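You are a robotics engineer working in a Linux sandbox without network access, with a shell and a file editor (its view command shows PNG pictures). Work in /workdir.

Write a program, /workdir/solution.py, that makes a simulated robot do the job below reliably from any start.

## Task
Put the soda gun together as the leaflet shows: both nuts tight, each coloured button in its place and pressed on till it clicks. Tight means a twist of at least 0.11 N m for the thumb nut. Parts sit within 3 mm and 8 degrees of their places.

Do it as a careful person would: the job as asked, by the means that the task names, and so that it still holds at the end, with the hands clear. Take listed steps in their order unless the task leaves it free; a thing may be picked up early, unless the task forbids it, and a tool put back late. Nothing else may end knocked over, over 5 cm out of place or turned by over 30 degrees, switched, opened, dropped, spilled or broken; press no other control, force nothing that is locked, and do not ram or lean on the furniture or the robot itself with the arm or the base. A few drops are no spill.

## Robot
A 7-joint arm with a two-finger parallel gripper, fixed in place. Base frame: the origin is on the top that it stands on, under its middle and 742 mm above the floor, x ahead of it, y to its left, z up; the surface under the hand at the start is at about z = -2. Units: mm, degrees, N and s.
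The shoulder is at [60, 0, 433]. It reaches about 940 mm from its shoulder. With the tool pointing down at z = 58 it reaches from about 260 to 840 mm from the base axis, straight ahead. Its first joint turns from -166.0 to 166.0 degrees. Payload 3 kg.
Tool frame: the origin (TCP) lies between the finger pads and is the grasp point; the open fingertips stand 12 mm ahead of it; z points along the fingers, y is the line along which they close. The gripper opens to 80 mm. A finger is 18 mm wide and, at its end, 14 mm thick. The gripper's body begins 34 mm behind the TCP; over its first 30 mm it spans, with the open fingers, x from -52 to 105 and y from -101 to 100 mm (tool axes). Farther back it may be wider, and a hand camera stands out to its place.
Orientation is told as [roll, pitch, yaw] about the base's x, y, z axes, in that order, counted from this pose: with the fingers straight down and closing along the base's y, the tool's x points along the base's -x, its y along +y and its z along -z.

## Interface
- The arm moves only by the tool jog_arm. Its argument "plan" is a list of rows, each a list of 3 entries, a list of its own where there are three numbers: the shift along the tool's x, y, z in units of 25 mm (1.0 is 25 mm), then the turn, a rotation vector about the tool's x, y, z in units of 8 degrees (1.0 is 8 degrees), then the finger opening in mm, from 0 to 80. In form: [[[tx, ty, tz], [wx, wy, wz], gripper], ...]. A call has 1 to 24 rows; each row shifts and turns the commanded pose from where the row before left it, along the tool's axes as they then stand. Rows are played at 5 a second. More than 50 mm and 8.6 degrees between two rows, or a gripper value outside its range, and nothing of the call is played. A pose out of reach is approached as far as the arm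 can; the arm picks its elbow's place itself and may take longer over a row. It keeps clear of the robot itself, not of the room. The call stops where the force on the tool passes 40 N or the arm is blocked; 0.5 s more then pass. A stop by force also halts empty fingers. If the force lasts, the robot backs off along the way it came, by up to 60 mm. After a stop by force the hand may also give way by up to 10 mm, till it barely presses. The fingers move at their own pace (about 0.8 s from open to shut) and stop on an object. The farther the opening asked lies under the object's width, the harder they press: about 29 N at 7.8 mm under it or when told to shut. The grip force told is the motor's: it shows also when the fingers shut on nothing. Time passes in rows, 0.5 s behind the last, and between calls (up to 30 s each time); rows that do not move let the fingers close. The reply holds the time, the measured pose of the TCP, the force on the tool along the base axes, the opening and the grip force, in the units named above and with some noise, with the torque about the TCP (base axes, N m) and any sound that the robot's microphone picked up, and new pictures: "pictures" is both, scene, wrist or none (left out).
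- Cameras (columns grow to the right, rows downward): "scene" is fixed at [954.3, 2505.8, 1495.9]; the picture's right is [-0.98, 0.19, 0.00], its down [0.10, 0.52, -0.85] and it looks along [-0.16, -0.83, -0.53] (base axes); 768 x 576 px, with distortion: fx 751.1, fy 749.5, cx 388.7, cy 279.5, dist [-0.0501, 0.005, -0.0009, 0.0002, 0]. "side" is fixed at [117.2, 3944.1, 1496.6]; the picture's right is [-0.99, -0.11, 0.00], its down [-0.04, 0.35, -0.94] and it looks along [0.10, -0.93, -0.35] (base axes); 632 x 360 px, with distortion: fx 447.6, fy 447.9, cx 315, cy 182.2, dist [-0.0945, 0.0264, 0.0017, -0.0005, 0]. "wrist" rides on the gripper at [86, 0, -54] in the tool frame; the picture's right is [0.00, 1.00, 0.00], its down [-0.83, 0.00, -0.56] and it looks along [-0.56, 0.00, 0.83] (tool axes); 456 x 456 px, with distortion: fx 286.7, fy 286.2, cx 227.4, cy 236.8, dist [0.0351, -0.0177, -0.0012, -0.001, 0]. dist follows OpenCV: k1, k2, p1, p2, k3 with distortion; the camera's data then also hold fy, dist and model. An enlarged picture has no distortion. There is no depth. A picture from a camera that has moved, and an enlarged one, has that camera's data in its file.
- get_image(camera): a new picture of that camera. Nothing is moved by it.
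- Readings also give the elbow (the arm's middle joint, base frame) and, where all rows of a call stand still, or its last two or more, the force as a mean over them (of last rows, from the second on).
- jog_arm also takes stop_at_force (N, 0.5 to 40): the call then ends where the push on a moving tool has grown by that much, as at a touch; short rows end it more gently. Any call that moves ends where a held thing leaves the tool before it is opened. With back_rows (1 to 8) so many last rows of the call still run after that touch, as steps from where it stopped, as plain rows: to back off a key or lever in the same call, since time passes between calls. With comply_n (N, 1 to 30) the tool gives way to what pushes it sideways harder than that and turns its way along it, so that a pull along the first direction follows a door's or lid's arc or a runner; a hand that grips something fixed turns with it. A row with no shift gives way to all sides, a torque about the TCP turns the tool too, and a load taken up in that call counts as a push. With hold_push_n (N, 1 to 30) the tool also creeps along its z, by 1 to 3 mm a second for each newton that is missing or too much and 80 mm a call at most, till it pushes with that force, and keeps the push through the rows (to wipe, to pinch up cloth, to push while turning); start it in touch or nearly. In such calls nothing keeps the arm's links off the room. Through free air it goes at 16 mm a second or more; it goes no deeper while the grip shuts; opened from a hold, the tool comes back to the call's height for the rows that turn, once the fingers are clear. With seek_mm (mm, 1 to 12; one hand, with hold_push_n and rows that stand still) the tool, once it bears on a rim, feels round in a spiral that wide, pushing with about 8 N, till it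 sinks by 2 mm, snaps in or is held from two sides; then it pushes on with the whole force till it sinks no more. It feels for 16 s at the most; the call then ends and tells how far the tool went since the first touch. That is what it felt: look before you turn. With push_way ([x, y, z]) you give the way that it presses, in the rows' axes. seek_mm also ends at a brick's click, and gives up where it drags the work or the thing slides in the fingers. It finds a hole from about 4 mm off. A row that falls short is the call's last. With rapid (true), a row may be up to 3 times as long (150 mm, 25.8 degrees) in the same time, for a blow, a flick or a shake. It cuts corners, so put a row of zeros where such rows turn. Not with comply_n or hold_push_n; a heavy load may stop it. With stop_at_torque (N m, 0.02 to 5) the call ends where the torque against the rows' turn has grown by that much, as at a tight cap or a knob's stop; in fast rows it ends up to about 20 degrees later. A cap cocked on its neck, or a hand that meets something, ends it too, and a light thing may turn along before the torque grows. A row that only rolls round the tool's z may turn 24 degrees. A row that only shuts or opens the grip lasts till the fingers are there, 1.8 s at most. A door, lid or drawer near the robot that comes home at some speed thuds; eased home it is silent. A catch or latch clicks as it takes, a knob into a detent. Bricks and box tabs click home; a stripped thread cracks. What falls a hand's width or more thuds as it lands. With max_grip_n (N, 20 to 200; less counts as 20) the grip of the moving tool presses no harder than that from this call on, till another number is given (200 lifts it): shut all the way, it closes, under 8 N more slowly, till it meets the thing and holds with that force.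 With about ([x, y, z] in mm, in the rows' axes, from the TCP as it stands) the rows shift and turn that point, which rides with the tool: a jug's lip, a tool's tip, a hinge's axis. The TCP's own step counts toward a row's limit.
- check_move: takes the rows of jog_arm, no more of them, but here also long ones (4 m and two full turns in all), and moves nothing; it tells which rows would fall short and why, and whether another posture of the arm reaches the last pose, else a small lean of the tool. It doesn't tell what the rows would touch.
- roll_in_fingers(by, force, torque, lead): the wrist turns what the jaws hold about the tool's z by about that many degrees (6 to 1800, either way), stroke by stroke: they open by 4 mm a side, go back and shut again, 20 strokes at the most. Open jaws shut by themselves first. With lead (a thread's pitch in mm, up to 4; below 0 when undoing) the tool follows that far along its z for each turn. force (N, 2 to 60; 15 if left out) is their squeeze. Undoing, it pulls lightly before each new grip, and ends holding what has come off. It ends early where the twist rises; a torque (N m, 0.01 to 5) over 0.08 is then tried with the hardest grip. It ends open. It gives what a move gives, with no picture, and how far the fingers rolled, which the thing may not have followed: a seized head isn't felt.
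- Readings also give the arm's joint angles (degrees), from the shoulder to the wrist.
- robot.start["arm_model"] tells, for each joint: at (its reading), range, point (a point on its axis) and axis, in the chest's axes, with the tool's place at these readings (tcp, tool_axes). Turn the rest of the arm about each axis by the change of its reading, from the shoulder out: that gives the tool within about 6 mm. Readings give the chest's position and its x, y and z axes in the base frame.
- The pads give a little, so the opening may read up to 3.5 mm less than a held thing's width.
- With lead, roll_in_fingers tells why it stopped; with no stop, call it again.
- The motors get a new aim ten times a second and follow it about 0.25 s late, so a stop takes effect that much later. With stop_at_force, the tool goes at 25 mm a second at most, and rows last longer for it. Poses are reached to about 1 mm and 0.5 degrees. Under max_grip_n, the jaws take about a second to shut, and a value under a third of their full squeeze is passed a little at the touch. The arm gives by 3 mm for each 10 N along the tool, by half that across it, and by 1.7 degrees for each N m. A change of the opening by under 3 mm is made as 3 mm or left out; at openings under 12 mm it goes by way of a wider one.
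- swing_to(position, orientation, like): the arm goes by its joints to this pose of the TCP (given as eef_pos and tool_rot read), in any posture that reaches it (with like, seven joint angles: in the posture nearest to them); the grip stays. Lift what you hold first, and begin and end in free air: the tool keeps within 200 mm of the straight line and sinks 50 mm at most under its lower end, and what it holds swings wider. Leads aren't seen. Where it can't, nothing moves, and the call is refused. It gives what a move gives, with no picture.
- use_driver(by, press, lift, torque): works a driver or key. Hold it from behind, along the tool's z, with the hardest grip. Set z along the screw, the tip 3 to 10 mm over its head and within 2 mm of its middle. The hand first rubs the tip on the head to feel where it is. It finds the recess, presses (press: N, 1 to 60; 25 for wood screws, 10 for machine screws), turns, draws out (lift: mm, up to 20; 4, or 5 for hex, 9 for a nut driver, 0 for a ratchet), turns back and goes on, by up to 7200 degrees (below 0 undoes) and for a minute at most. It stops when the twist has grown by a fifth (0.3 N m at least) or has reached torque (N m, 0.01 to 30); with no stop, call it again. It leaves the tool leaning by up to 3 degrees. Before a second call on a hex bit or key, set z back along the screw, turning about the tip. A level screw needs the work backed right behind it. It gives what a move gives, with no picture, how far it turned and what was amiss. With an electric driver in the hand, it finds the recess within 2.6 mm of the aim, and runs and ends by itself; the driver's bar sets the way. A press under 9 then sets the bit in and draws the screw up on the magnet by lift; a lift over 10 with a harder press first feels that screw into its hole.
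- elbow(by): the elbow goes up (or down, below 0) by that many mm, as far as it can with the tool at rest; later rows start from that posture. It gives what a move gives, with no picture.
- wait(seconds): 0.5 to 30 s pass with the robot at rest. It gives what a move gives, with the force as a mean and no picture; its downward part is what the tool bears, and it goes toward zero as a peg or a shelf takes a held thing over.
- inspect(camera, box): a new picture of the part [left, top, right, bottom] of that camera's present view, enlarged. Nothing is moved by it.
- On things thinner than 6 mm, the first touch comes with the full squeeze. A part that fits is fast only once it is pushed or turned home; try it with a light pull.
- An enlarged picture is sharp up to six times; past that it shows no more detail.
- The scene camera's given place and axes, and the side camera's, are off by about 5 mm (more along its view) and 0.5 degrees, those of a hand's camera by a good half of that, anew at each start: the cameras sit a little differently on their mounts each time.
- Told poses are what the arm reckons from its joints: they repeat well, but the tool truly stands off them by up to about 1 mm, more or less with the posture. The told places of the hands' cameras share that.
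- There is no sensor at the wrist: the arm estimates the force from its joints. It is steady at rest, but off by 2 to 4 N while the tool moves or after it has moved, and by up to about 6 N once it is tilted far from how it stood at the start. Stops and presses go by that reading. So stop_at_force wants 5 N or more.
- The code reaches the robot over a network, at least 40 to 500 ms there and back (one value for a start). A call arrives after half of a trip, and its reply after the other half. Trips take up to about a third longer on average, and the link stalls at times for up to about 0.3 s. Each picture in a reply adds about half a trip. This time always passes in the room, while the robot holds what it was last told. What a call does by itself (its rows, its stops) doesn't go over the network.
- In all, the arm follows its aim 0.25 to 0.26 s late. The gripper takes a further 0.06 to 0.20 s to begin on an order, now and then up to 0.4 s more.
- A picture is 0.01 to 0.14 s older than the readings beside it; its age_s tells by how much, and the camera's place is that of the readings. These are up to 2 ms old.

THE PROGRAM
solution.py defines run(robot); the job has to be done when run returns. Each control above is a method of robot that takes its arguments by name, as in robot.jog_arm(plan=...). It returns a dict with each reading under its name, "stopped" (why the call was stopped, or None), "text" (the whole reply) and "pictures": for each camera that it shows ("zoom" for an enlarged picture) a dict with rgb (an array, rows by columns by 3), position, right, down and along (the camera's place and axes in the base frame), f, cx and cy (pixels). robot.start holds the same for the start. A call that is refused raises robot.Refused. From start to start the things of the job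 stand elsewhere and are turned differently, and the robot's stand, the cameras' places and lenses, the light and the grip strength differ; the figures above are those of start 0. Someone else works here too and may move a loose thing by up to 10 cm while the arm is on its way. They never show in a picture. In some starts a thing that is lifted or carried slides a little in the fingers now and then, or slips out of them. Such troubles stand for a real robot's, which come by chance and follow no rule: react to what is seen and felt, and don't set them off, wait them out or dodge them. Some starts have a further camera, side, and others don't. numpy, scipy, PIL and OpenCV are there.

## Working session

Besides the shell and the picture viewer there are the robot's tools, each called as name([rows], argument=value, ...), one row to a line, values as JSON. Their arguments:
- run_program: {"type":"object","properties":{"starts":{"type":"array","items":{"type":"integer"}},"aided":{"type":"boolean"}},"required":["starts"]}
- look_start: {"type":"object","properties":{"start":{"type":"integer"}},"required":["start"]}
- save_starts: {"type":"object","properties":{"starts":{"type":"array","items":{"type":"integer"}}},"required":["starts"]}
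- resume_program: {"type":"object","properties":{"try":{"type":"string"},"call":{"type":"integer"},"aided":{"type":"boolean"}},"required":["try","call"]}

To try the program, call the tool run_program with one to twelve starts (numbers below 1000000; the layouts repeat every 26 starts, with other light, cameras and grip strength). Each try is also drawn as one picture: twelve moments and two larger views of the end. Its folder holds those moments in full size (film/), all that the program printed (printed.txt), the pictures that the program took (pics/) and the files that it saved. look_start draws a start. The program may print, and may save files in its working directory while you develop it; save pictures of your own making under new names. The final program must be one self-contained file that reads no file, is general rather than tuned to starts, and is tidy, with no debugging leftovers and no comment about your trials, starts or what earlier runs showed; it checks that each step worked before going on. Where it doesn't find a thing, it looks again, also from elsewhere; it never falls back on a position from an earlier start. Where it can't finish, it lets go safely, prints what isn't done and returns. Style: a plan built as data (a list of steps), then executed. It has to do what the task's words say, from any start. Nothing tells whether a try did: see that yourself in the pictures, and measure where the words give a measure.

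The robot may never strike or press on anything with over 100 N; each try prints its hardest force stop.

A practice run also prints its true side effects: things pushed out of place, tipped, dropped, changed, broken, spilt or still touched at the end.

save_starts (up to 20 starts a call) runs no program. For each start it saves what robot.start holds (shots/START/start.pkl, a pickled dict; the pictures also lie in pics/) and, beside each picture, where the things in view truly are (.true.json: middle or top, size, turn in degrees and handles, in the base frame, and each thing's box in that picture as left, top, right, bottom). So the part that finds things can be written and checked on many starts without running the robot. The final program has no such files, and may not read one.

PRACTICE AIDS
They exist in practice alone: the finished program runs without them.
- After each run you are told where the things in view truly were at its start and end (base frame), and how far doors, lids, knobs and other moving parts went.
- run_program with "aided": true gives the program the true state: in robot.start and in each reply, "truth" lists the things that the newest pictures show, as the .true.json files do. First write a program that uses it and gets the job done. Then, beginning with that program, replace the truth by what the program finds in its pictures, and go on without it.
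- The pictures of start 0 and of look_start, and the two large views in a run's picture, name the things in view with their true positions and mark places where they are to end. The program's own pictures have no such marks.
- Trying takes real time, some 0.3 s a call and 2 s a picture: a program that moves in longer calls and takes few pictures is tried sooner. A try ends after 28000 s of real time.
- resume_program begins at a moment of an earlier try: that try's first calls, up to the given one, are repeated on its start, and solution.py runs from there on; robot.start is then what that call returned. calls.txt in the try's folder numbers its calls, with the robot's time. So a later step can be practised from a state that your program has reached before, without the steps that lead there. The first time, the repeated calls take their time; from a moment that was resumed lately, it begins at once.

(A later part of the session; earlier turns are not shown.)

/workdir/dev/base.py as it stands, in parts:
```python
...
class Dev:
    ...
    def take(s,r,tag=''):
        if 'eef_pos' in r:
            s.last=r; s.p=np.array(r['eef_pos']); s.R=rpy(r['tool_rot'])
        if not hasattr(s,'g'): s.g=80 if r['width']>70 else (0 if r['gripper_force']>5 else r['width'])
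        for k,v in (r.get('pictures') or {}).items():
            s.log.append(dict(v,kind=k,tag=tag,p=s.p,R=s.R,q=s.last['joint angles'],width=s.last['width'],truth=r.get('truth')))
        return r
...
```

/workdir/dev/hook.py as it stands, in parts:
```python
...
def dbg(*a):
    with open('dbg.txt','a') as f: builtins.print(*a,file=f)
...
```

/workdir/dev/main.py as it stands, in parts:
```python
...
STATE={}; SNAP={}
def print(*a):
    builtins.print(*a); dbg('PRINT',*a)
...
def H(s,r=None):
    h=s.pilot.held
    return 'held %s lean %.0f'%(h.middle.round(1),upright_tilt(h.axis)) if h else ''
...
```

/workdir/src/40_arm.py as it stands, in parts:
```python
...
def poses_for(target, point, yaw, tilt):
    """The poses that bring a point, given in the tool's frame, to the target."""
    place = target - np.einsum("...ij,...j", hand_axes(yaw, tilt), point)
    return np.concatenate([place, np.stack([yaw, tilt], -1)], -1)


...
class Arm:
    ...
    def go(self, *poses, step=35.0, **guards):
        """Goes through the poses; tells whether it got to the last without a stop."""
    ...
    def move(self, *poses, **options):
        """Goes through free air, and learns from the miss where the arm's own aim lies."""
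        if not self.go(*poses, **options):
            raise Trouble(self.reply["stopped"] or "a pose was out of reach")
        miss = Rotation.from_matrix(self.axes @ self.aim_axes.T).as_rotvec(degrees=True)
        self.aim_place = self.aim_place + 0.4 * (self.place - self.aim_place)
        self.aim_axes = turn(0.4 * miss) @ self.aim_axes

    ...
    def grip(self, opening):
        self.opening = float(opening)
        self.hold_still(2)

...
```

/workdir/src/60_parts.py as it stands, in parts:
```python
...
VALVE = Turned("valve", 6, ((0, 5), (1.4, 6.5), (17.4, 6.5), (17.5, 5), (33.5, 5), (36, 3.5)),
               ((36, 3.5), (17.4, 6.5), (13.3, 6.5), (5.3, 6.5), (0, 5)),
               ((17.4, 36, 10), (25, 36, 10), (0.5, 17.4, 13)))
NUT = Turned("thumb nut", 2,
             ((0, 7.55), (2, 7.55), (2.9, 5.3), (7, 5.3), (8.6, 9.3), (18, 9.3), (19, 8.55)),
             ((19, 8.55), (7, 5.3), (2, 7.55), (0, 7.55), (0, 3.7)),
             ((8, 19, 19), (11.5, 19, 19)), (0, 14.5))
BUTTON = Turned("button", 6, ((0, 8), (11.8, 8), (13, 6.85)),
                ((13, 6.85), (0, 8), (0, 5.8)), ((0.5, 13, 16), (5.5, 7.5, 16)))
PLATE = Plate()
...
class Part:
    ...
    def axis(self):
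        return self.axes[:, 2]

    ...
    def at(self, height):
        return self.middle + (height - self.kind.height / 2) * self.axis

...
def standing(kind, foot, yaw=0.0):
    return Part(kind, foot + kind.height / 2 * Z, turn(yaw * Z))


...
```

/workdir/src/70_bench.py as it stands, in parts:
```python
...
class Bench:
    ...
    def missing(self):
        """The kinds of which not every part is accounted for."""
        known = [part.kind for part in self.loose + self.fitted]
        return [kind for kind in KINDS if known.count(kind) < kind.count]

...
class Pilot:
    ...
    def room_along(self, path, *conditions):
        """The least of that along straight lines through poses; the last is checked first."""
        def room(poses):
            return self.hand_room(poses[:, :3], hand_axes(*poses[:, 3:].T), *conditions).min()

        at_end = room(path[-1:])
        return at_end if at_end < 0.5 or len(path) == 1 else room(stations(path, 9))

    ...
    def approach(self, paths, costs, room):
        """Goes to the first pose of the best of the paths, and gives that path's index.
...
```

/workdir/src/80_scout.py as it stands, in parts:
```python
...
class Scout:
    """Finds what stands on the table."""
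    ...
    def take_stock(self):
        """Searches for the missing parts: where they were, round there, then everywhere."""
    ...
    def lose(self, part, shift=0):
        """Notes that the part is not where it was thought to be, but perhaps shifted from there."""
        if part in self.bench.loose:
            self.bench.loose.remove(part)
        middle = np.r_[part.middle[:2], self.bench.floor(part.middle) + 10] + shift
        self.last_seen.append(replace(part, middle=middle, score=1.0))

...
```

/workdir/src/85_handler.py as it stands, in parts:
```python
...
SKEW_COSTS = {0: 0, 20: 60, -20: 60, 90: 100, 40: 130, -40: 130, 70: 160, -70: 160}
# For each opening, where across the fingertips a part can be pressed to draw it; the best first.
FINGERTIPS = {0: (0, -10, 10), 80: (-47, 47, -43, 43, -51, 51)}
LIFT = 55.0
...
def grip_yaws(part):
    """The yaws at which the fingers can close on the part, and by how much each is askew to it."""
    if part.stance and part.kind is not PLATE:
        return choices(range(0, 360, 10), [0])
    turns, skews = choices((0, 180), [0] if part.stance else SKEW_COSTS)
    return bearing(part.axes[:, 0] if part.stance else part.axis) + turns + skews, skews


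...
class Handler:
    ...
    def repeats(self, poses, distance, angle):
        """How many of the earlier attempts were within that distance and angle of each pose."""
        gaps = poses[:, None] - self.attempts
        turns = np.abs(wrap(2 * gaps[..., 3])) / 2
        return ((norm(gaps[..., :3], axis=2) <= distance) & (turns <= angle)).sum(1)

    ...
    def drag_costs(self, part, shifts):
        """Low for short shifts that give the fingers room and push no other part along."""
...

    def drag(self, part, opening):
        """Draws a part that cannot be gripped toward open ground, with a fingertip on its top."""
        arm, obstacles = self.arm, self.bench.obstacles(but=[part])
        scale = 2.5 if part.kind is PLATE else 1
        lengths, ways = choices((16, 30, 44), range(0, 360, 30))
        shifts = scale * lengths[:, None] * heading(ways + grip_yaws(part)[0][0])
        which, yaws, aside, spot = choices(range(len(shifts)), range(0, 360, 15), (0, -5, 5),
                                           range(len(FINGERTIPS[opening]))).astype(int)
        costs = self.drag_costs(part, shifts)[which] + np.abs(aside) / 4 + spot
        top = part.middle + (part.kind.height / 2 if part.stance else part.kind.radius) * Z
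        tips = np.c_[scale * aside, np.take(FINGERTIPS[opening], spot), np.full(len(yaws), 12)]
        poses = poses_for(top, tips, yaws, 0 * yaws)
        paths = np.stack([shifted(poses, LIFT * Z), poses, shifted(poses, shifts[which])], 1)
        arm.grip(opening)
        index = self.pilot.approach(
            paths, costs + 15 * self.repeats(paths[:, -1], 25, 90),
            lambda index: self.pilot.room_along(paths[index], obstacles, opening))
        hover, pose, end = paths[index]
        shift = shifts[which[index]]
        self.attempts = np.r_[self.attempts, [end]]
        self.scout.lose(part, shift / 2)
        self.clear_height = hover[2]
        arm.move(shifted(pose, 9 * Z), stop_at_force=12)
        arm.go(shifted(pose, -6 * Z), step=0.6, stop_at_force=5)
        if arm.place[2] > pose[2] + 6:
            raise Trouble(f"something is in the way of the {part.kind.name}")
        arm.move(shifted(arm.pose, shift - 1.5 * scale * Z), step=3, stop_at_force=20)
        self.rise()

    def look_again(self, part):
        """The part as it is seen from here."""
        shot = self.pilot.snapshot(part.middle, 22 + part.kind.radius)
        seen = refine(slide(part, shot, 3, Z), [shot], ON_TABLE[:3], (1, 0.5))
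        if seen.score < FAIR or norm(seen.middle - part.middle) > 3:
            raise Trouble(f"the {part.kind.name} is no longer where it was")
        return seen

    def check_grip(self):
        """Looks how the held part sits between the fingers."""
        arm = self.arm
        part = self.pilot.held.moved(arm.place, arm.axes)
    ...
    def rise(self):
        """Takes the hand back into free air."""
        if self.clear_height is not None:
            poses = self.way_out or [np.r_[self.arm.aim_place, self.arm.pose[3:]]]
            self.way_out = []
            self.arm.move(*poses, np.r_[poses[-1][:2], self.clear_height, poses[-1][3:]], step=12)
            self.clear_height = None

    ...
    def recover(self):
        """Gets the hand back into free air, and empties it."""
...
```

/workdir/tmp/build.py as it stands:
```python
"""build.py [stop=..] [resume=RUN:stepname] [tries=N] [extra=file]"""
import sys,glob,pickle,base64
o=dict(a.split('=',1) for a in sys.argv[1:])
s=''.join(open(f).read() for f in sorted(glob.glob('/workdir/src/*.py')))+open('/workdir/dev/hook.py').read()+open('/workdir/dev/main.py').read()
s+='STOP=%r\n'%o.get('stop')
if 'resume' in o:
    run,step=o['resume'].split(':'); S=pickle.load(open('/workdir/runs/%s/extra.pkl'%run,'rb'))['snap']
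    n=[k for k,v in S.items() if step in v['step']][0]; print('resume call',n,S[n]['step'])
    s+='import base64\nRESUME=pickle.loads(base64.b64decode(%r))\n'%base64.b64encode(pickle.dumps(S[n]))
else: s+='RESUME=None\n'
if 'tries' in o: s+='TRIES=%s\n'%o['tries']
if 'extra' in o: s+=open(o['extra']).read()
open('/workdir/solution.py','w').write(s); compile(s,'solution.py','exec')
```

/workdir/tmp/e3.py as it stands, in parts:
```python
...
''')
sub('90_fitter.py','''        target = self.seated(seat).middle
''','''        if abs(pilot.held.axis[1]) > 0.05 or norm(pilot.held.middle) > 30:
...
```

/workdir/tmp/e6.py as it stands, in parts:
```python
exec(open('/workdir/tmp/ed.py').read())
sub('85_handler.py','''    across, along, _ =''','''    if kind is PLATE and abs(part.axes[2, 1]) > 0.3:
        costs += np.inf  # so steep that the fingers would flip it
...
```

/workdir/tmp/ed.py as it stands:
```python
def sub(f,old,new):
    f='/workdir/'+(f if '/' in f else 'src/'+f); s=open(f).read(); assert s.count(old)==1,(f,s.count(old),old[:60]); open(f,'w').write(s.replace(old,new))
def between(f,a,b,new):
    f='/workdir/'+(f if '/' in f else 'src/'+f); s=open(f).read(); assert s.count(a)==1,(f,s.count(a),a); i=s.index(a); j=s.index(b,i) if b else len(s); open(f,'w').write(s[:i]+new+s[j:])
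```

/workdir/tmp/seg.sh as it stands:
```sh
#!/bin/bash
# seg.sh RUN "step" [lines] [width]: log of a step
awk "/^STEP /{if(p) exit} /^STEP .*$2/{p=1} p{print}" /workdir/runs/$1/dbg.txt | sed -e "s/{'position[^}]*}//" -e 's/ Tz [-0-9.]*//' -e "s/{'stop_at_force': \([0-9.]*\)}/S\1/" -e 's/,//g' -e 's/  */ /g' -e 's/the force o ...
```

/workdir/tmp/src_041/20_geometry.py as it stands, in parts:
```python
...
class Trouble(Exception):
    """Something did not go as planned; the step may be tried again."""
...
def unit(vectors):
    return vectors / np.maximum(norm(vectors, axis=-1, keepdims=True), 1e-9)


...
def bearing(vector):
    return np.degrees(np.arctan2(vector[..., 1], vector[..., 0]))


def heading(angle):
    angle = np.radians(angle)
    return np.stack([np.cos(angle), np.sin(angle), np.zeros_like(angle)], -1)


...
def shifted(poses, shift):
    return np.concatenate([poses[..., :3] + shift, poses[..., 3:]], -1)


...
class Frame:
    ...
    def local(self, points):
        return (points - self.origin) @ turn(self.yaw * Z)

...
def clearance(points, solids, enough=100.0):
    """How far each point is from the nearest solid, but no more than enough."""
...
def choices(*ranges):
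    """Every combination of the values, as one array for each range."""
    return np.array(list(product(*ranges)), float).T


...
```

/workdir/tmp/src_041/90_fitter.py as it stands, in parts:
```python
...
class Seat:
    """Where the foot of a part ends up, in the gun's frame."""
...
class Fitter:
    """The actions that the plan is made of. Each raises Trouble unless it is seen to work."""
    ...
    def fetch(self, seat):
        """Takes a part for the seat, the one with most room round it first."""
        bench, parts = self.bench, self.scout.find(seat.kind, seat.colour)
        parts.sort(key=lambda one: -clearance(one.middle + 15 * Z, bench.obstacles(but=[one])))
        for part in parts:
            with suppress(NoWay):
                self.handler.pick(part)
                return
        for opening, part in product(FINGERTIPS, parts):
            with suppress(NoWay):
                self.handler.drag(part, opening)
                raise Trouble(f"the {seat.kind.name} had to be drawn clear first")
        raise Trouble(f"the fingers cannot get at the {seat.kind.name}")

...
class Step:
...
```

```bash
cd /workdir && for r in runs/02[6-9]* runs/03* runs/040*; do n=$(grep -c "drawn clear" $r/printed.txt); s=${r##*start}; [ $n -gt 0 ] && echo "$r L$((s%26)) $n $(grep 'drawn clear' $r/printed.txt | cut -d: -f1 | uniq | tr '\n' ';') $(grep -h '^> drag' $r/dbg.txt 2>/dev/null | head -3 | cut -c8-50 | tr '\n' ' ')"; done
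```

```text
runs/026_start10 L10 1 put on the orange button; button+1 [-158.9  -54.5  -63.5] s0.60 
runs/027_start141 L11 3 put on the button plate; button plate+1 [ 130.9 -180.5  -52.2] s0.77 button plate+1 [ 129.6 -169.4  -52.4] s0.73 button plate+1 [ 128.9 -161.7  -52.3] s0.83 
runs/028_start147 L17 1 put on the yellow button; button+1 [-177.8  -68.2  -63.6] s0.63 
runs/029_start189 L7 2 put on the button plate; button plate+1 [ 159.  -130.5  -53.8] s0.80 button plate+1 [ 151.9 -127.5  -53.8] s0.78 
runs/031_start217 L9 6 put on the button plate; button plate+1 [  86.2 -102.7  -67.3] s0.41 button plate+1 [ 98.8 -98.1 -67.4] s0.82 button plate+1 [ 86.4 -93.7 -67.2] s0.83 
runs/031_start220 L12 2 put on the red button; button+0 [-192.4   77.6  -62.9] s0.48 button+0 [-196.6   94.7  -62.4] s0.50 
runs/032_start141 L11 2 put on the button plate; button plate+1 [ 131.  -180.9  -52.4] s0.81 button plate+1 [ 134.6 -179.6  -52.4] s0.80 
runs/032_start189 L7 1 put on the button plate; button plate+1 [ 158.8 -130.5  -53.9] s0.78 
runs/032_start237 L3 7 put in valve 6; valve+0 [145.4 -11.7 -63.4] s0.55 valve+0 [144.2 -13.8 -63.4] s0.53 valve+0 [144.3 -13.6 -63.5] s0.52 
runs/032_start244 L10 1 put on the orange button; button+1 [-159.3  -53.5  -63.7] s0.64 
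runs/033_start319 L7 1 put on the button plate; 
runs/033_start322 L10 1 put on the orange button; 
runs/034_start328 L16 3 put on the button plate; button plate+1 [ 64.3 -59.7 -64.2] s0.79  button plate+1 [ 69.6 -64.8 -64.7] s0.74  button plate+1 [ 69.6 -64.8 -64.7] s0.74  
runs/034_start329 L17 1 put on the yellow button; button+1 [-177.6  -68.7  -63.5] s0.63  
runs/035_start312 L0 1 back; button+0 [-166.1  -93.5  -62.2] s0.54  
runs/035_start315 L3 1 back; button+1 [-182.   -74.6  -63.5] s0.62  button+1 [-182.   -74.6  -63.5] s0.62  
runs/035_start321 L9 1 back; button+1 [-183.2  -75.5  -63.5] s0.66  button+1 [-183.2  -75.5  -63.5] s0.66  
runs/035_start332 L20 1 back; button+1 [-179.3  -78.4  -63.3] s0.62  
runs/036_start213 L5 1 put in valve 6; valve+0 [186.5 -90.4 -63.1] s0.56  
runs/036_start337 L25 3 put in valve 6;put on the red button; valve+0 [-29.2  57.9 -60.8] s0.55  valve+0 [-28.5  77.9 -60.6] s0.50  button+0 [ -15.6 -105.1  -62.8] s0.60  
runs/036_start345 L7 1 put on the button plate; button plate+1 [ 158.6 -130.7  -54.1] s0.83 
runs/038_start435 L19 1 put on the blue button; 
runs/040_start325 L13 4 put on the button plate; button plate+1 [ 14.9  87.7 -64.5] s0.74  button plate+1 [ 15.6  90.8 -65.3] s0.71  button plate+1 [ 16.5  93.2 -65.3] s0.73  
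runs/040_start431 L15 1 put on the button plate; button plate+1 [ 54.8 -84.2 -58.4] s0.65  
runs/040_start433 L17 1 put on the yellow button; button+1 [-178.1  -67.3  -63.4] s0.67  
runs/040_start434 L18 1 put on the button plate; button plate+1 [ 22.6 -87.3 -67.2] s0.77  
```

```bash
cd /workdir && cat > tmp/e7.py <<'E'
exec(open('/workdir/tmp/ed.py').read())
between('85_handler.py','    def drag(self','    def look_again','''    def drag(self, part, opening):
        """Shifts a part that cannot be gripped toward open ground.

        A fingertip pushes it from behind or, where there is no room for that, draws it by its top.
        """
        arm, pilot, obstacles = self.arm, self.pilot, self.bench.obstacles(but=[part])
        scale = 2.5 if part.kind is PLATE else 1
        lengths, ways = choices((16, 30, 44, 70, 100), range(0, 360, 30))
        shifts = lengths[:, None] * heading(ways + grip_yaws(part)[0][0])
        which, turns, aside, spot, on_top = choices(
            range(len(shifts)), range(0, 360, 15), (0, -5, 5), range(len(FINGERTIPS[opening])),
            (0, 1)).astype(int)
        costs = (self.drag_costs(part, shifts)[which] + np.abs(aside) / 4 + spot
                 + np.where(on_top, 14, 20 * np.abs(heading(2 * turns)[:, 1])))
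        run_ups = ((part.middle - part.skin) @ unit(shifts).T).max(0) + 18
        behind = part.middle - run_ups[:, None] * unit(shifts)
        top = part.middle + (part.kind.height / 2 if part.stance else part.kind.radius) * Z
        tips = np.c_[scale * aside, np.take(FINGERTIPS[opening], spot), np.full(len(spot), 12)]
        poses = poses_for(np.where(on_top[:, None], top, behind[which]), tips,
                          bearing(shifts)[which] + turns, 0 * turns)
        strokes = shifts[which] + np.outer(1 - on_top, [7, 7, 0]) * unit(shifts)[which]
        paths = np.stack([shifted(poses, LIFT * Z), poses, shifted(poses, strokes)], 1)

        def room(index):
            clear = on_top[index] or pilot.room_along(poses[[index]], part.solids, opening) > 2
            return clear and pilot.room_along(paths[index], obstacles, opening)

        arm.grip(opening)
        index = pilot.approach(paths, costs + 15 * self.repeats(paths[:, -1], 25, 90), room)
        hover, pose, end = paths[index]
        self.attempts = np.r_[self.attempts, [end]]
        self.scout.lose(part, shifts[which[index]] / (1 + on_top[index]))
        self.clear_height, sink = hover[2], 1.5 * scale * on_top[index] * Z
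        arm.move(shifted(pose, 9 * Z), stop_at_force=12)
        arm.go(shifted(pose, -4 * sink), step=0.6, stop_at_force=5)
        if arm.place[2] > pose[2] + 7:
            raise Trouble(f"something is in the way of the {part.kind.name}")
        arm.move(shifted(arm.pose, strokes[index] - sink), step=3, stop_at_force=20)
        self.rise()

''')
sub('85_handler.py','a part can be pressed to draw it; the best first','a part can be touched to shift it; best first')
sub('90_fitter.py','had to be drawn clear first','had to be shifted clear first')
E
python3 tmp/e7.py; awk 'length>100' src/*.py; cat tmp/corner.py; cat tmp/drop.py
```

```text
import random
def plant(f,goal):
    h=f.handler; b=f.bench; arm=f.arm
    f.fetch(Seat(BUTTON,(0,0,0),None)); h.check_grip()
    t=upright_tilt(f.pilot.held.axis); yaws=np.arange(0,360,15.)
    spot=h.carry(np.tile(b.table.at([goal[0]+30,goal[1]-34,6.5]),(len(yaws),1)),yaws,t,26); h.lower(spot,t,10,11); h.let_go(26)
    arm.grip(80); obs=b.obstacles(); shift=b.table.along([-30,34,0])
    yaws,a,s=choices(range(0,360,15),(0,-5,5),FINGERTIPS[80])
    poses=poses_for(spot+6.5*Z,np.c_[a,s,0*a+12],yaws,0*yaws); paths=np.stack([shifted(poses,LIFT*Z),poses,shifted(poses,shift),shifted(poses,shift+LIFT*Z)],1)
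    hov,pose,_,_=paths[f.pilot.approach(paths,abs(a)/4+abs(abs(s)-47)/3,lambda i:f.pilot.room_along(paths[i],obs,80))]
    h.clear_height=hov[2]; arm.move(shifted(pose,9*Z),stop_at_force=12); arm.go(shifted(pose,-6*Z),step=.6,stop_at_force=5)
    arm.move(shifted(arm.pose,shift-1.5*Z),step=3,stop_at_force=20); h.rise()
    f.scout.lose(standing(BUTTON,b.table.at([*goal,0]))); f.scout.take_stock()
    p=b.loose[-1]; STATE['col']=[c for c in COLOURS if p in f.scout.known(BUTTON,c)][0]; print('planted',P(p))
def getback(f,kind):
    f.fetch(Seat(kind,(0,0,0),STATE['col'])); f.handler.check_grip(); print('got',H(f.handler)); f.handler.recover()
def dropnut(f):
    f.fetch(Seat(NUT,(0,0,0))); h=f.handler; arm=f.arm; t=upright_tilt(f.pilot.held.axis)
    lower=h.lower; h.lower=lambda *a:arm.move(shifted(arm.pose,-35*Z))
    try: h.set_down(t+45 if t<8 else t-45)
    finally: h.lower=lower
def rightnut(f):
    for p in f.scout.find(NUT,None):
        if p.stance<1:
            print('nut',P(p),p.axis[2].round(2)); f.handler.pick(p); raise Trouble('regrip '+H(f.handler))
def make_plan():
    return [Step('find the gun',Fitter.find_gun),Step('plant',plant,((-185,-72),)),Step('back',getback,(BUTTON,))]+[Step('drop',dropnut),Step('right',rightnut)]*3

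import random
_pick=Handler.pick
def drop(s):
    dbg('INJECT drop at',s.arm.place); s.arm.grip(min(s.arm.width+6,80)); s.arm.grip(0)
    raise Trouble('injected drop')
def pick(s,part):
    _pick(s,part)
    R=STATE.setdefault('rng',random.Random(int(abs(s.arm.mount[0])*1e6)))
    k=len(s.bench.fitted)
    if STATE.get('dropped')!=k and R.random()<(0.7 if part.kind is PLATE else 0.25):
        STATE['dropped']=k
        if R.random()<0.5:
            to=unit((s.bench.gun.origin-s.arm.place)*[1,1,0])*R.uniform(10,50)
            s.arm.move(shifted(s.arm.pose,35*Z),shifted(s.arm.pose,45*Z+to),stop_at_force=12)
        drop(s)
Handler.pick=pick
```

```bash
cd /workdir && cat > tmp/stress.py <<'E'

import random
def last_known(s,kind,colour):
    return [] if kind in s.bench.missing() else [p for p in s.bench.loose if p.kind is kind][-1:]
Scout.known=last_known
def stock(f):
    f.scout.take_stock(); b=f.bench
    STATE['rng']=random.Random(int(abs(f.arm.mount[0])*1e6))
    near=sorted(b.loose,key=lambda p:clearance(p.middle+30*Z,b.large_things,300))
    STATE['todo']=[p for p in near if p.kind is PLATE]+[p for p in near if p.kind is BUTTON][:4]+[p for p in near if p.kind is NUT]+[p for p in near if p.kind is VALVE][:3]
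def choose(f,i):
    STATE['kind']=None; STATE['nf']=0
    p=STATE['todo'][i]; b=f.bench
    if p in b.loose: b.loose.remove(p); b.loose.append(p); STATE['kind']=p.kind
def get(f):
    if not STATE['kind']: return
    try: f.fetch(Seat(STATE['kind'],(0,0,0)))
    except Trouble as e:
        if 'not found' in str(e):
            print('LOST',STATE['kind'].name); f.bench.fitted.append(standing(STATE['kind'],np.array([0,0,-900.]))); STATE['kind']=None; return
        raise
    dbg('GOT',H(f.handler),f.pilot.held.axis.round(2),f.arm.width)
def drop(f):
    if not f.pilot.held: STATE['kind']=None; return
    R=STATE['rng']; b=f.bench; arm=f.arm; h=f.handler
    spots=[[R.uniform(-230,130),R.choice((-1,1))*R.uniform(45,110),R.uniform(70,100)] for _ in range(6)]
    i,yaws=choices(range(6),range(0,360,20)); i=i.astype(int)
    poses=poses_for(b.table.at(spots)[i],f.pilot.held.middle,yaws,0*yaws+R.uniform(-10,25)); obs=b.obstacles()
    f.pilot.approach(poses[:,None],20.*i,lambda k:f.pilot.room_along(poses[[k]],obs,80))
    dbg('INJECT drop at',b.table.local(arm.place)); arm.grip(min(arm.width+6,80)); arm.grip(0); f.recover()
def away(f):
    f.recover()
_carry2=carry_out
def carry_out(step,f,sb):
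    if not _carry2(step,f,sb): print('FAILED',step.name)
    return True
def make_plan():
    return [Step('find the gun',Fitter.find_gun),Step('stock',stock)]+[s for i in range(10) for s in (Step('choose %d'%i,choose,(i,)),Step('get %d'%i,get),Step('drop %d'%i,drop),Step('back %d'%i,get),Step('away %d'%i,away))]
E
python3 tmp/build.py tries=6 extra=tmp/stress.py
```

```text
(no output)
```

run_program(starts=[189,244,433,141,237,435,220,337,213,217,325,328], aided=true)

```text
start 189: the program ran to its end; ended at 2108 s after 915 calls; force stops 0; side effects: none; picture: runs/042_start189/film.png
truly, at the start (base frame, mm): 
truly, at the end (base frame, mm): valve middle [608.0, 565.0, 9.0], turned 133.0 degrees; valve middle [530.0, 412.0, 9.0], turned -167.0 degrees; valve middle [534.0, 153.0, 5.0], turned -164.0 degrees; valve middle [541.0, 86.0, -2.0], turned -97.0 degrees; valve middle [378.0, 450.0, 9.0], turned 82.0 degrees; valve middle [409.0, 312.0, 9.0], turned 126.0 degrees; button plate middle [504.0, 141.0, -3.0], turned -115.0 degrees; thumb nut middle [431.0, 498.0, 1.0], turned 164.0 degrees; thumb nut middle [440.0, -58.0, 1.0], turned -173.0 degrees; red button middle [307.0, 384.0, -1.0], turned 91.0 degrees; yellow button middle [456.0, 134.0, 1.0], turned 121.0 degrees; white button middle [443.0, -177.0, -2.0], turned 55.0 degrees; orange button middle [334.0, 317.0, -2.0], turned -95.0 degrees; green button middle [456.0, -118.0, -2.0], turned 120.0 degrees; blue button middle [736.0, 201.0, -1.0], turned 158.0 degrees; plate rest middle [698.0, 271.0, -2.0], turned -115.0 degrees
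get 0: the button plate had to be shifted clear first
back 0: the button plate had to be shifted clear first
back 0: the button plate had to be shifted clear first
back 0: the button plate had to be shifted clear first
back 0: the button plate had to be shifted clear first
back 0: the button plate had to be shifted clear first
back 0: the button plate had to be shifted clear first
FAILED back 0
back 2: the fingers cannot get at the button
back 2: the fingers cannot get at the button
back 2: the fingers cannot get at the button
back 2: the fingers cannot get at the button
back 2: the fingers cannot get at the button
back 2: the fingers cannot get at the button
FAILED back 2
back 3: the fingers missed the button
drop 6: the held thing left the tool; the commanded pose is now the measured one
get 7: the valve is no longer where it was
away 9: the held thing left the tool; the commanded pose is now the measured one
The soda gun is put together.

start 244: the program ran to its end; ended at 1801 s after 1151 calls; force stops 0; side effects: none; picture: runs/042_start244/film.png
truly, at the start (base frame, mm): valve middle [614.0, 515.0, 12.0], turned 143.0 degrees; valve middle [546.0, 158.0, 12.0], turned -159.0 degrees; valve middle [725.0, 385.0, 12.0], turned 85.0 degrees; valve middle [572.0, 225.0, 12.0], turned -73.0 degrees; valve middle [798.0, 371.0, 12.0], turned 58.0 degrees; valve middle [506.0, 496.0, 12.0], turned 28.0 degrees; button plate middle [672.0, 269.0, 10.0], turned -127.0 degrees; thumb nut middle [305.0, 213.0, 3.0], turned -179.0 degrees; thumb nut middle [656.0, 118.0, 3.0], turned -36.0 degrees; red button middle [231.0, 122.0, 0.0], turned -131.0 degrees; yellow button middle [592.0, 138.0, 0.0], turned 145.0 degrees; orange button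 middle [411.0, 60.0, 0.0], turned 149.0 degrees; green button middle [248.0, 162.0, 0.0], turned -102.0 degrees; blue button middle [506.0, 95.0, 0.0], turned -144.0 degrees; leaflet middle [685.0, -91.0, 116.0], turned -136.0 degrees; plate rest middle [672.0, 269.0, 0.0], turned -127.0 degrees
truly, at the end (base frame, mm): valve middle [614.0, 515.0, 12.0], turned 143.0 degrees; valve middle [367.0, 465.0, 0.0], turned -134.0 degrees; valve middle [725.0, 385.0, 12.0], turned 85.0 degrees; valve middle [683.0, 222.0, 12.0], turned 120.0 degrees; valve middle [798.0, 371.0, 12.0], turned 58.0 degrees; valve middle [506.0, 496.0, 12.0], turned 28.0 degrees; button plate middle [540.0, 223.0, -1.0], turned -112.0 degrees; thumb nut middle [305.0, 213.0, 3.0], turned -179.0 degrees; red button middle [231.0, 122.0, 0.0], turned -131.0 degrees; yellow button middle [691.0, 49.0, 0.0], turned 13.0 degrees; white button middle [348.0, 376.0, 1.0], turned -45.0 degrees; orange button middle [411.0, 60.0, 0.0], turned 149.0 degrees; green button middle [248.0, 162.0, 0.0], turned -102.0 degrees; blue button middle [506.0, 95.0, 0.0], turned -144.0 degrees; valve stand middle [613.0, 399.0, 1.0], turned -130.0 degrees; plate rest middle [672.0, 269.0, 0.0], turned -127.0 degrees
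back 0: the button plate had to be shifted clear first
back 0: the button plate had to be shifted clear first
back 0: the button plate had to be shifted clear first
back 0: the button plate had to be shifted clear first
back 0: the button plate had to be shifted clear first
back 0: the button plate had to be shifted clear first
FAILED back 0
get 7: the valve is no longer where it was
The soda gun is put together.

start 433: the program ran to its end; ended at 1714 s after 1091 calls; force stops 0; side effects: none; picture: runs/042_start433/film.png
truly, at the start (base frame, mm): valve middle [536.0, 552.0, 9.0], turned 21.0 degrees; valve middle [601.0, 206.0, 9.0], turned 143.0 degrees; valve middle [418.0, 238.0, 12.0], turned 0.0 degrees; valve middle [613.0, 152.0, 9.0], turned 6.0 degrees; valve middle [376.0, 401.0, 9.0], turned -50.0 degrees; valve middle [505.0, 221.0, 12.0], turned -89.0 degrees; button plate middle [733.0, 320.0, 8.0], turned -146.0 degrees; thumb nut middle [466.0, 418.0, 1.0], turned 146.0 degrees; thumb nut middle [407.0, 82.0, 1.0], turned -45.0 degrees; red button middle [384.0, -8.0, -2.0], turned -26.0 degrees; yellow button middle [469.0, 117.0, -2.0], turned 64.0 degrees; white button middle [523.0, 4.0, -2.0], turned -174.0 degrees; orange button middle [242.0, 322.0, -2.0], turned -166.0 degrees; green button middle [330.0, 123.0, -2.0], turned -31.0 degrees; blue button middle [437.0, 356.0, -2.0], turned 47.0 degrees
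truly, at the end (base frame, mm): valve middle [536.0, 552.0, 9.0], turned 21.0 degrees; valve middle [427.0, 486.0, -2.0], turned -45.0 degrees; valve middle [613.0, 152.0, 9.0], turned 6.0 degrees; valve middle [376.0, 401.0, 9.0], turned -50.0 degrees; valve middle [482.0, 222.0, 13.0], turned -57.0 degrees; button plate middle [548.0, 696.0, -6.0], turned -135.0 degrees; thumb nut middle [333.0, 310.0, 0.0], turned -39.0 degrees; thumb nut middle [523.0, 223.0, 4.0], turned -92.0 degrees; red button middle [384.0, -8.0, -2.0], turned -26.0 degrees; yellow button middle [289.0, 394.0, -1.0], turned 0.0 degrees; white button middle [523.0, 4.0, -2.0], turned -174.0 degrees; orange button middle [242.0, 322.0, -2.0], turned -166.0 degrees; green button middle [330.0, 123.0, -2.0], turned -31.0 degrees; blue button middle [437.0, 356.0, -2.0], turned 47.0 degrees; valve stand middle [670.0, 480.0, -2.0], turned -130.0 degrees; plate rest middle [733.0, 320.0, -2.0], turned -146.0 degrees
get 1: the button had to be shifted clear first
LOST thumb nut
get 7: the valve is no longer where it was
The soda gun is put together.

start 141: the program ran to its end; ended at 2496 s after 1237 calls; force stops 7, the hardest at 128 N; side effects: none; picture: runs/042_start141/film.png
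truly, at the start (base frame, mm): valve middle [779.0, 345.0, 17.0], turned 65.0 degrees; valve middle [730.0, 353.0, 17.0], turned -172.0 degrees; valve middle [514.0, 2.0, 17.0], turned -28.0 degrees; valve middle [392.0, 288.0, 17.0], turned 167.0 degrees; valve middle [655.0, 261.0, 17.0], turned 74.0 degrees; valve middle [442.0, 289.0, 17.0], turned -25.0 degrees; button plate middle [679.0, 133.0, 17.0], turned -133.0 degrees; thumb nut middle [499.0, 48.0, 9.0], turned -60.0 degrees; thumb nut middle [289.0, 22.0, 9.0], turned -98.0 degrees; red button middle [425.0, 9.0, 6.0], turned 141.0 degrees; yellow button middle [208.0, 167.0, 6.0], turned -111.0 degrees; white button middle [219.0, -29.0, 6.0], turned 23.0 degrees; orange button middle [305.0, -111.0, 6.0], turned -15.0 degrees; green button middle [319.0, -154.0, 6.0], turned 172.0 degrees; blue button middle [235.0, 61.0, 6.0], turned -31.0 degrees; leaflet middle [603.0, -158.0, 134.0], turned -135.0 degrees
truly, at the end (base frame, mm): 
get 0: the button plate had to be shifted clear first
get 0: the button plate had to be shifted clear first
get 0: the button plate had to be shifted clear first
back 0: the button plate had to be shifted clear first
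LOST button
get 8: stopped in row 6: the held thing left the tool; the commanded pose is now the measured one
back 9: the valve had to be shifted clear first
back 9: stopped in row 4: the force on the tool passed its limit at 56 N (the readings are from after the stop); the commanded pose is now the measured one
back 9: the fingers missed the valve
back 9: the valve had to be shifted clear first
back 9: stopped in row 4: the force on the tool passed its limit at 52 N (the readings are from after the stop); the commanded pose is now the measured one
back 9: stopped in row 4: the force on the tool passed its limit at 77 N (the readings are from after the stop); the commanded pose is now the measured one
FAILED back 9
The soda gun is put together.

start 237: the program ran to its end; ended at 2698 s after 1568 calls; force stops 1, the hardest at 51 N; side effects: none; picture: runs/042_start237/film.png
truly, at the start (base frame, mm): valve middle [304.0, 123.0, 20.0], turned 88.0 degrees; valve middle [399.0, 287.0, 17.0], turned 96.0 degrees; valve middle [229.0, 178.0, 17.0], turned -87.0 degrees; valve middle [413.0, 327.0, 17.0], turned -105.0 degrees; valve middle [294.0, 206.0, 20.0], turned -53.0 degrees; valve middle [82.0, 344.0, 17.0], turned 131.0 degrees; button plate middle [212.0, 304.0, 17.0], turned 5.0 degrees; thumb nut middle [560.0, 84.0, 9.0], turned -109.0 degrees; thumb nut middle [335.0, 312.0, 9.0], turned -146.0 degrees; red button middle [734.0, 188.0, 6.0], turned -148.0 degrees; yellow button middle [574.0, 342.0, 6.0], turned -79.0 degrees; white button middle [375.0, 43.0, 6.0], turned -171.0 degrees; orange button middle [729.0, 310.0, 6.0], turned -121.0 degrees; green button middle [479.0, 310.0, 6.0], turned -85.0 degrees; blue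 button middle [388.0, 1.0, 6.0], turned -110.0 degrees; plate rest middle [212.0, 304.0, 6.0], turned 5.0 degrees
truly, at the end (base frame, mm): valve middle [304.0, 123.0, 20.0], turned 88.0 degrees; valve middle [399.0, 287.0, 17.0], turned 96.0 degrees; valve middle [243.0, 108.0, 5.0], turned -164.0 degrees; valve middle [413.0, 327.0, 17.0], turned -105.0 degrees; valve middle [243.0, 176.0, 5.0], turned 133.0 degrees; valve middle [82.0, 344.0, 17.0], turned 131.0 degrees; thumb nut middle [236.0, 194.0, 8.0], turned 166.0 degrees; red button middle [734.0, 188.0, 6.0], turned -148.0 degrees; yellow button middle [120.0, 8.0, 7.0], turned -44.0 degrees; white button middle [375.0, 43.0, 6.0], turned -171.0 degrees; orange button middle [729.0, 310.0, 6.0], turned -121.0 degrees; green button middle [639.0, 2.0, 6.0], turned -167.0 degrees; valve stand middle [131.0, 163.0, 6.0], turned -1.0 degrees; plate rest middle [212.0, 304.0, 6.0], turned 5.0 degrees; leaflet middle [365.0, 507.0, 139.0], turned 2.0 degrees
drop 0: the force on the tool passed its limit at 51 N (the readings are from after the stop); the commanded pose is now the measured one
LOST button
back 4: the button had to be shifted clear first
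LOST thumb nut
back 6: the thumb nut had to be shifted clear first
back 9: the valve had to be shifted clear first
back 9: the valve had to be shifted clear first
back 9: the valve had to be shifted clear first
back 9: a pose was out of reach
back 9: the valve had to be shifted clear first
back 9: the valve had to be shifted clear first
FAILED back 9
The soda gun is put together.

start 435: the program ran to its end; ended at 1687 s after 1006 calls; force stops 1, the hardest at 42 N; side effects: none; picture: runs/042_start435/film.png
truly, at the start (base frame, mm): valve middle [405.0, 380.0, 11.0], turned 121.0 degrees; valve middle [387.0, 449.0, 11.0], turned -90.0 degrees; valve middle [296.0, 504.0, 14.0], turned -46.0 degrees; valve middle [349.0, 490.0, 11.0], turned 155.0 degrees; button plate middle [389.0, 615.0, 10.0], turned -65.0 degrees; thumb nut middle [438.0, 324.0, 2.0], turned -160.0 degrees; thumb nut middle [259.0, 235.0, 2.0], turned -88.0 degrees; red button middle [272.0, 106.0, -1.0], turned 157.0 degrees; orange button middle [349.0, 87.0, -1.0], turned 127.0 degrees; green button middle [433.0, 159.0, -1.0], turned 81.0 degrees; blue button middle [298.0, 162.0, -1.0], turned -92.0 degrees; leaflet middle [624.0, 515.0, 131.0], turned -96.0 degrees; plate rest middle [389.0, 615.0, 0.0], turned -65.0 degrees
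truly, at the end (base frame, mm): valve middle [147.0, 460.0, -1.0], turned -112.0 degrees; valve middle [-9.0, 365.0, -1.0], turned -19.0 degrees; button plate middle [128.0, 304.0, -4.0], turned -80.0 degrees; thumb nut middle [438.0, 324.0, 2.0], turned -160.0 degrees; thumb nut middle [42.0, 463.0, 2.0], turned 168.0 degrees; white button middle [199.0, 154.0, -1.0], turned -170.0 degrees; valve stand middle [270.0, 702.0, 0.0], turned -96.0 degrees
drop 0: the held thing left the tool; the commanded pose is now the measured one
get 1: the button is no longer where it was
back 2: the fingers missed the button
away 5: stopped in row 4: the held thing left the tool; the commanded pose is now the measured one
drop 6: the held thing left the tool; the commanded pose is now the measured one
back 9: the fingers cannot get at the valve
away 9: the held thing left the tool; the commanded pose is now the measured one
The soda gun is put together.

start 220: the program ran to its end; ended at 1602 s after 966 calls; force stops 0; side effects: none; picture: runs/042_start220/film.png
truly, at the start (base frame, mm): 
truly, at the end (base frame, mm): 
back 0: the button plate had to be shifted clear first
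get 1: stopped in row 2: the force on the tool changed by as much as was asked; the commanded pose now lies on the row's line, as far along as the tool got
back 5: the thumb nut is no longer where it was
The soda gun is put together.

start 337: the program ran to its end; ended at 1981 s after 1060 calls; force stops 0; side effects: none; picture: runs/042_start337/film.png
truly, at the start (base frame, mm): valve middle [648.0, 418.0, 10.0], turned -144.0 degrees; valve middle [479.0, 283.0, 10.0], turned -84.0 degrees; valve middle [492.0, 29.0, 10.0], turned -3.0 degrees; valve middle [712.0, 82.0, 10.0], turned 145.0 degrees; valve middle [492.0, 361.0, 10.0], turned 10.0 degrees; valve middle [483.0, 166.0, 13.0], turned -18.0 degrees; button plate middle [651.0, 146.0, 9.0], turned -130.0 degrees; thumb nut middle [770.0, 142.0, 1.0], turned -153.0 degrees; thumb nut middle [281.0, -94.0, 1.0], turned 124.0 degrees; red button middle [560.0, 7.0, -2.0], turned -70.0 degrees; yellow button middle [244.0, 20.0, -2.0], turned 75.0 degrees; white button middle [307.0, -159.0, -2.0], turned -117.0 degrees; orange button middle [309.0, -241.0, -2.0], turned -88.0 degrees; green button middle [264.0, -32.0, -2.0], turned -22.0 degrees; blue button middle [474.0, -38.0, -2.0], turned -58.0 degrees; valve stand middle [652.0, 290.0, -1.0], turned -137.0 degrees
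truly, at the end (base frame, mm): valve middle [648.0, 418.0, 10.0], turned -144.0 degrees; valve middle [556.0, 117.0, -1.0], turned 67.0 degrees; valve middle [584.0, 378.0, 10.0], turned 49.0 degrees; valve middle [712.0, 82.0, 10.0], turned 145.0 degrees; valve middle [492.0, 361.0, 10.0], turned 10.0 degrees; valve middle [610.0, 244.0, 12.0], turned -40.0 degrees; button plate middle [327.0, 303.0, -5.0], turned -135.0 degrees; thumb nut middle [527.0, 436.0, 1.0], turned 51.0 degrees; thumb nut middle [281.0, -94.0, 1.0], turned 124.0 degrees; red button middle [560.0, 7.0, -2.0], turned -70.0 degrees; yellow button middle [244.0, 20.0, -2.0], turned 75.0 degrees; white button middle [307.0, -159.0, -2.0], turned -117.0 degrees; orange button middle [309.0, -241.0, -2.0], turned -88.0 degrees; green button middle [443.0, 411.0, 0.0], turned -59.0 degrees; blue button middle [388.0, -51.0, -2.0], turned -78.0 degrees; valve stand middle [652.0, 290.0, -1.0], turned -137.0 degrees
get 1: the fingers missed the button
get 1: the fingers cannot get at the button
get 1: the fingers cannot get at the button
get 1: the fingers cannot get at the button
get 1: the fingers cannot get at the button
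get 1: the fingers cannot get at the button
FAILED get 1
The soda gun is put together.

start 213: the program ran to its end; ended at 2611 s after 1684 calls; force stops 0; side effects: none; picture: runs/042_start213/film.png
truly, at the start (base frame, mm): 
truly, at the end (base frame, mm): 
LOST button plate
back 1: the button is no longer where it was
LOST button
get 5: stopped in row 2: the force on the tool changed by as much as was asked; the commanded pose now lies on the row's line, as far along as the tool got
LOST thumb nut
LOST valve
The soda gun is put together.

start 217: the program ran to its end; ended at 1992 s after 1219 calls; force stops 0; side effects: none; picture: runs/042_start217/film.png
truly, at the start (base frame, mm): valve middle [386.0, -448.0, 16.0], turned -137.0 degrees; valve middle [242.0, -633.0, 16.0], turned -145.0 degrees; valve middle [149.0, -596.0, 16.0], turned 9.0 degrees; valve middle [290.0, -641.0, 16.0], turned -111.0 degrees; valve middle [422.0, -389.0, 16.0], turned -15.0 degrees; valve middle [293.0, -480.0, 19.0], turned 12.0 degrees; button plate middle [272.0, -725.0, 15.0], turned 138.0 degrees; thumb nut middle [370.0, -398.0, 8.0], turned -48.0 degrees
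truly, at the end (base frame, mm): 
LOST thumb nut
The soda gun is put together.

start 325: the program ran to its end; ended at 1666 s after 1093 calls; force stops 0; side effects: none; picture: runs/042_start325/film.png
truly, at the start (base frame, mm): valve middle [846.0, 149.0, 16.0], turned -2.0 degrees; valve middle [800.0, 183.0, 16.0], turned 130.0 degrees; valve middle [860.0, 204.0, 16.0], turned -124.0 degrees; valve middle [540.0, 373.0, 16.0], turned -158.0 degrees; valve middle [747.0, 44.0, 16.0], turned -110.0 degrees; valve middle [643.0, 217.0, 16.0], turned 163.0 degrees; button plate middle [681.0, 121.0, 14.0], turned 164.0 degrees; thumb nut middle [576.0, 176.0, 8.0], turned 9.0 degrees; white button middle [417.0, 191.0, 5.0], turned 150.0 degrees; leaflet middle [482.0, -78.0, 121.0], turned 172.0 degrees; plate rest middle [681.0, 121.0, 5.0], turned 164.0 degrees; valve stand middle [812.0, 284.0, 5.0], turned -180.0 degrees
truly, at the end (base frame, mm): valve middle [846.0, 149.0, 16.0], turned -2.0 degrees; valve middle [800.0, 183.0, 16.0], turned 130.0 degrees; valve middle [860.0, 204.0, 16.0], turned -124.0 degrees; valve middle [540.0, 373.0, 16.0], turned -158.0 degrees; valve middle [747.0, 44.0, 16.0], turned -110.0 degrees; valve middle [462.0, 514.0, 5.0], turned 135.0 degrees; button plate middle [582.0, 513.0, 1.0], turned 90.0 degrees; thumb nut middle [225.0, 511.0, 7.0], turned 135.0 degrees; orange button middle [388.0, 463.0, 5.0], turned 168.0 degrees; valve stand middle [812.0, 284.0, 5.0], turned -180.0 degrees
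LOST button
drop 5: the held thing left the tool; the commanded pose is now the measured one
get 7: stopped in row 6: the held thing left the tool; the commanded pose is now the measured one
The soda gun is put together.

start 328: the program ran to its end; ended at 2935 s after 1448 calls; force stops 0; side effects: gun valve on the floor; picture: runs/042_start328/film.png
truly, at the start (base frame, mm): valve middle [442.0, 250.0, 20.0], turned -2.0 degrees; valve middle [533.0, 330.0, 17.0], turned -42.0 degrees; valve middle [775.0, 351.0, 17.0], turned -83.0 degrees; valve middle [453.0, 366.0, 17.0], turned 139.0 degrees; valve middle [502.0, 525.0, 17.0], turned -11.0 degrees; valve middle [599.0, 135.0, 17.0], turned 37.0 degrees; button plate middle [676.0, 230.0, 15.0], turned -110.0 degrees; thumb nut middle [472.0, 67.0, 8.0], turned -132.0 degrees; thumb nut middle [522.0, 138.0, 8.0], turned 75.0 degrees; red button middle [584.0, 13.0, 5.0], turned -40.0 degrees; yellow button middle [259.0, 174.0, 5.0], turned -46.0 degrees; white button middle [382.0, -91.0, 5.0], turned -131.0 degrees; orange button middle [454.0, -2.0, 5.0], turned 144.0 degrees; green button middle [333.0, 287.0, 5.0], turned -73.0 degrees; blue button middle [560.0, 62.0, 5.0], turned 163.0 degrees; leaflet middle [748.0, -11.0, 139.0], turned -128.0 degrees
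truly, at the end (base frame, mm): valve middle [381.0, 17.0, 5.0], turned 134.0 degrees; valve middle [775.0, 351.0, 17.0], turned -83.0 degrees; valve middle [453.0, 366.0, 17.0], turned 139.0 degrees; valve middle [502.0, 525.0, 17.0], turned -11.0 degrees; valve middle [599.0, 135.0, 17.0], turned 37.0 degrees; button plate middle [332.0, 412.0, 2.0], turned -135.0 degrees; thumb nut middle [472.0, 67.0, 8.0], turned -132.0 degrees; thumb nut middle [471.0, 452.0, 8.0], turned -46.0 degrees; red button middle [584.0, 13.0, 5.0], turned -40.0 degrees; yellow button middle [259.0, 174.0, 5.0], turned -46.0 degrees; white button middle [382.0, -91.0, 5.0], turned -131.0 degrees; orange button middle [348.0, -181.0, 5.0], turned 154.0 degrees; green button middle [333.0, 287.0, 5.0], turned -73.0 degrees; blue button middle [560.0, 62.0, 5.0], turned 163.0 degrees; leaflet middle [748.0, -11.0, 139.0], turned -128.0 degrees; plate rest middle [676.0, 230.0, 6.0], turned -110.0 degrees
back 0: the button plate had to be shifted clear first
back 0: the button plate had to be shifted clear first
back 0: the button plate had to be shifted clear first
back 5: stopped in row 6: the held thing left the tool; the commanded pose is now the measured one
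get 7: the valve is no longer where it was
LOST valve
back 9: the fingers missed the valve
back 9: the valve had to be shifted clear first
back 9: the valve had to be shifted clear first
back 9: the valve had to be shifted clear first
back 9: the valve had to be shifted clear first
back 9: the valve had to be shifted clear first
FAILED back 9
The soda gun is put together.
```

```bash
cd /workdir; tmp/seg.sh 042_start141 "back 9" 400 400 | sed -e 's/(the readings.*//' -e 's/; the comm.*//' -e 's/stops so far: /n/' -e 's/the hardest at//' -e 's/the force on the tool passed its limit/LIMIT/' -e 's/ q \[[^]]*\]//' | grep -vE "swing_to|check|recover|^> examine| g80 " | cut -c1-170 | head -90
```

```text
STEP back 9 call 1108 real 2977
 #1112 pic 229 examine
 #1115 pic 230 examine
< examine NOTHING
> sweep 
 #1118 pic 231 sweep
 #1121 pic 232 sweep
< sweep valve+0 [-195.6 -85.6 -63. ] s0.35 | valve+1 [-216.1 -115.1 -53.2] s0.23
 #1124 pic 233 examine
 #1130 pic 234 examine
< examine valve+0 [-195.2 -85.5 -63.2] s0.51 [135. 149. 161.]
> pick valve+0 [-195.2 -85.5 -63.2] s0.51
> drag valve+0 [-195.2 -85.5 -63.2] s0.51 
 #1131 1864.6 jog2 g0 [380.2 -5.5 90.4] [-0.2 -10.0 -90.0] F [0.2 2.2 0.3] w 0.0 21.0
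> drag valve+0 [-195.2 -85.5 -63.2] s0.51 
PRINT back 9: the valve had to be shifted clear first
 #1147 pic 235 examine
 #1150 pic 236 examine
< examine valve+0 [-202.1 -86. -63.5] s0.54 [137. 150. 159.]
> pick valve+0 [-202.1 -86. -63.5] s0.54
> drag valve+0 [-202.1 -86. -63.5] s0.54 
 #1151 1985.0 jog2 g0 [357.8 -43.2 96.6] [0.1 0.2 30.1] F [1.8 0.5 -1.1] w 0.0 21.5
> drag valve+0 [-202.1 -86. -63.5] s0.54 
PRINT back 9: stopped in row 4: LIMIT at 56 N 
 #1163 pic 237 examine
 #1166 pic 238 examine
< examine valve+0 [-211.1 -87.6 -63.1] s0.59 [144. 161. 173.]
> pick valve+0 [-211.1 -87.6 -63.1] s0.59
 #1171 2108.0 jog2 g51.0989 [346.3 -67.8 71.4] [0.1 28.0 -142.4] F [0.8 1.2 0.0] w 51.1 0.0 n1  56 N
 #1172 2111.1 jog2 g51.0989 S12 [362.3 -55.9 18.4] [0.1 28.0 -142.4] F [0.2 3.2 0.3] w 51.1 0.1 n1  56 N
 #1173 2112.4 jog3 g51.0989 S12 [363.0 -55.9 18.4] [0.5 28.1 -142.4] F [-1.6 1.6 6.8] w 51.1 0.7 n1  56 N
 #1174 2113.8 jog2 g0 [363.4 -56.3 21.3] [0.3 28.0 -142.3] F [-3.3 0.7 6.4] w 0.0 18.4 n2  56 N stopped in row 1: LIMIT at 40 N 
 #1175 2115.7 jog2 g51.0989 [363.4 -56.2 21.0] [0.2 27.9 -142.3] F [-1.5 0.9 0.8] w 51.5 0.0 n2  56 N
PRINT back 9: the fingers missed the valve
 #1176 2116.8 jog2 g51.0989 [363.4 -56.2 21.0] [0.2 27.9 -142.3] F [-1.3 0.6 0.7] w 51.5 0.1 n2  56 N
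 #1177 2118.7 jog6 g51.0989 [346.8 -67.5 69.2] [0.2 27.9 -142.3] F [0.3 1.1 -0.9] w 51.5 0.1 n2  56 N
 #1183 pic 239 examine
 #1186 pic 240 examine
< examine valve+0 [-202.7 -87.4 -63.5] s0.50 [146. 162. 172.]
> pick valve+0 [-202.7 -87.4 -63.5] s0.50
> drag valve+0 [-202.7 -87.4 -63.5] s0.50 
 #1187 2166.2 jog2 g0 [361.7 -48.3 97.0] [-0.2 0.0 30.0] F [-0.2 1.1 0.5] w 0.0 21.3 n2  56 N
> drag valve+0 [-202.7 -87.4 -63.5] s0.50 
PRINT back 9: the valve had to be shifted clear first
 #1198 pic 241 examine
 #1201 pic 242 examine
< examine valve+0 [-197.8 -85.8 -63.3] s0.53 [136. 152. 167.]
> pick valve+0 [-197.8 -85.8 -63.3] s0.53
> drag valve+0 [-197.8 -85.8 -63.3] s0.53 
 #1202 2286.3 jog2 g0 [386.7 -17.4 97.0] [0.2 0.1 -74.9] F [-0.2 1.1 0.1] w 0.0 20.7 n2  56 N
> drag valve+0 [-197.8 -85.8 -63.3] s0.53 
PRINT back 9: stopped in row 4: LIMIT at 52 N 
 #1219 pic 243 examine
 #1224 pic 244 examine
< examine valve+0 [-201.7 -83.2 -63.6] s0.51 [137. 153. 163.]
> pick valve+0 [-201.7 -83.2 -63.6] s0.51
> drag valve+0 [-201.7 -83.2 -63.6] s0.51 
 #1225 2413.6 jog2 g0 [354.3 -40.9 97.2] [-0.1 -0.1 29.9] F [-0.7 0.6 1.3] w 0.0 21.4 n5  128 N
> drag valve+0 [-201.7 -83.2 -63.6] s0.51 
PRINT back 9: stopped in row 4: LIMIT at 77 N 
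PRINT FAILED back 9
```

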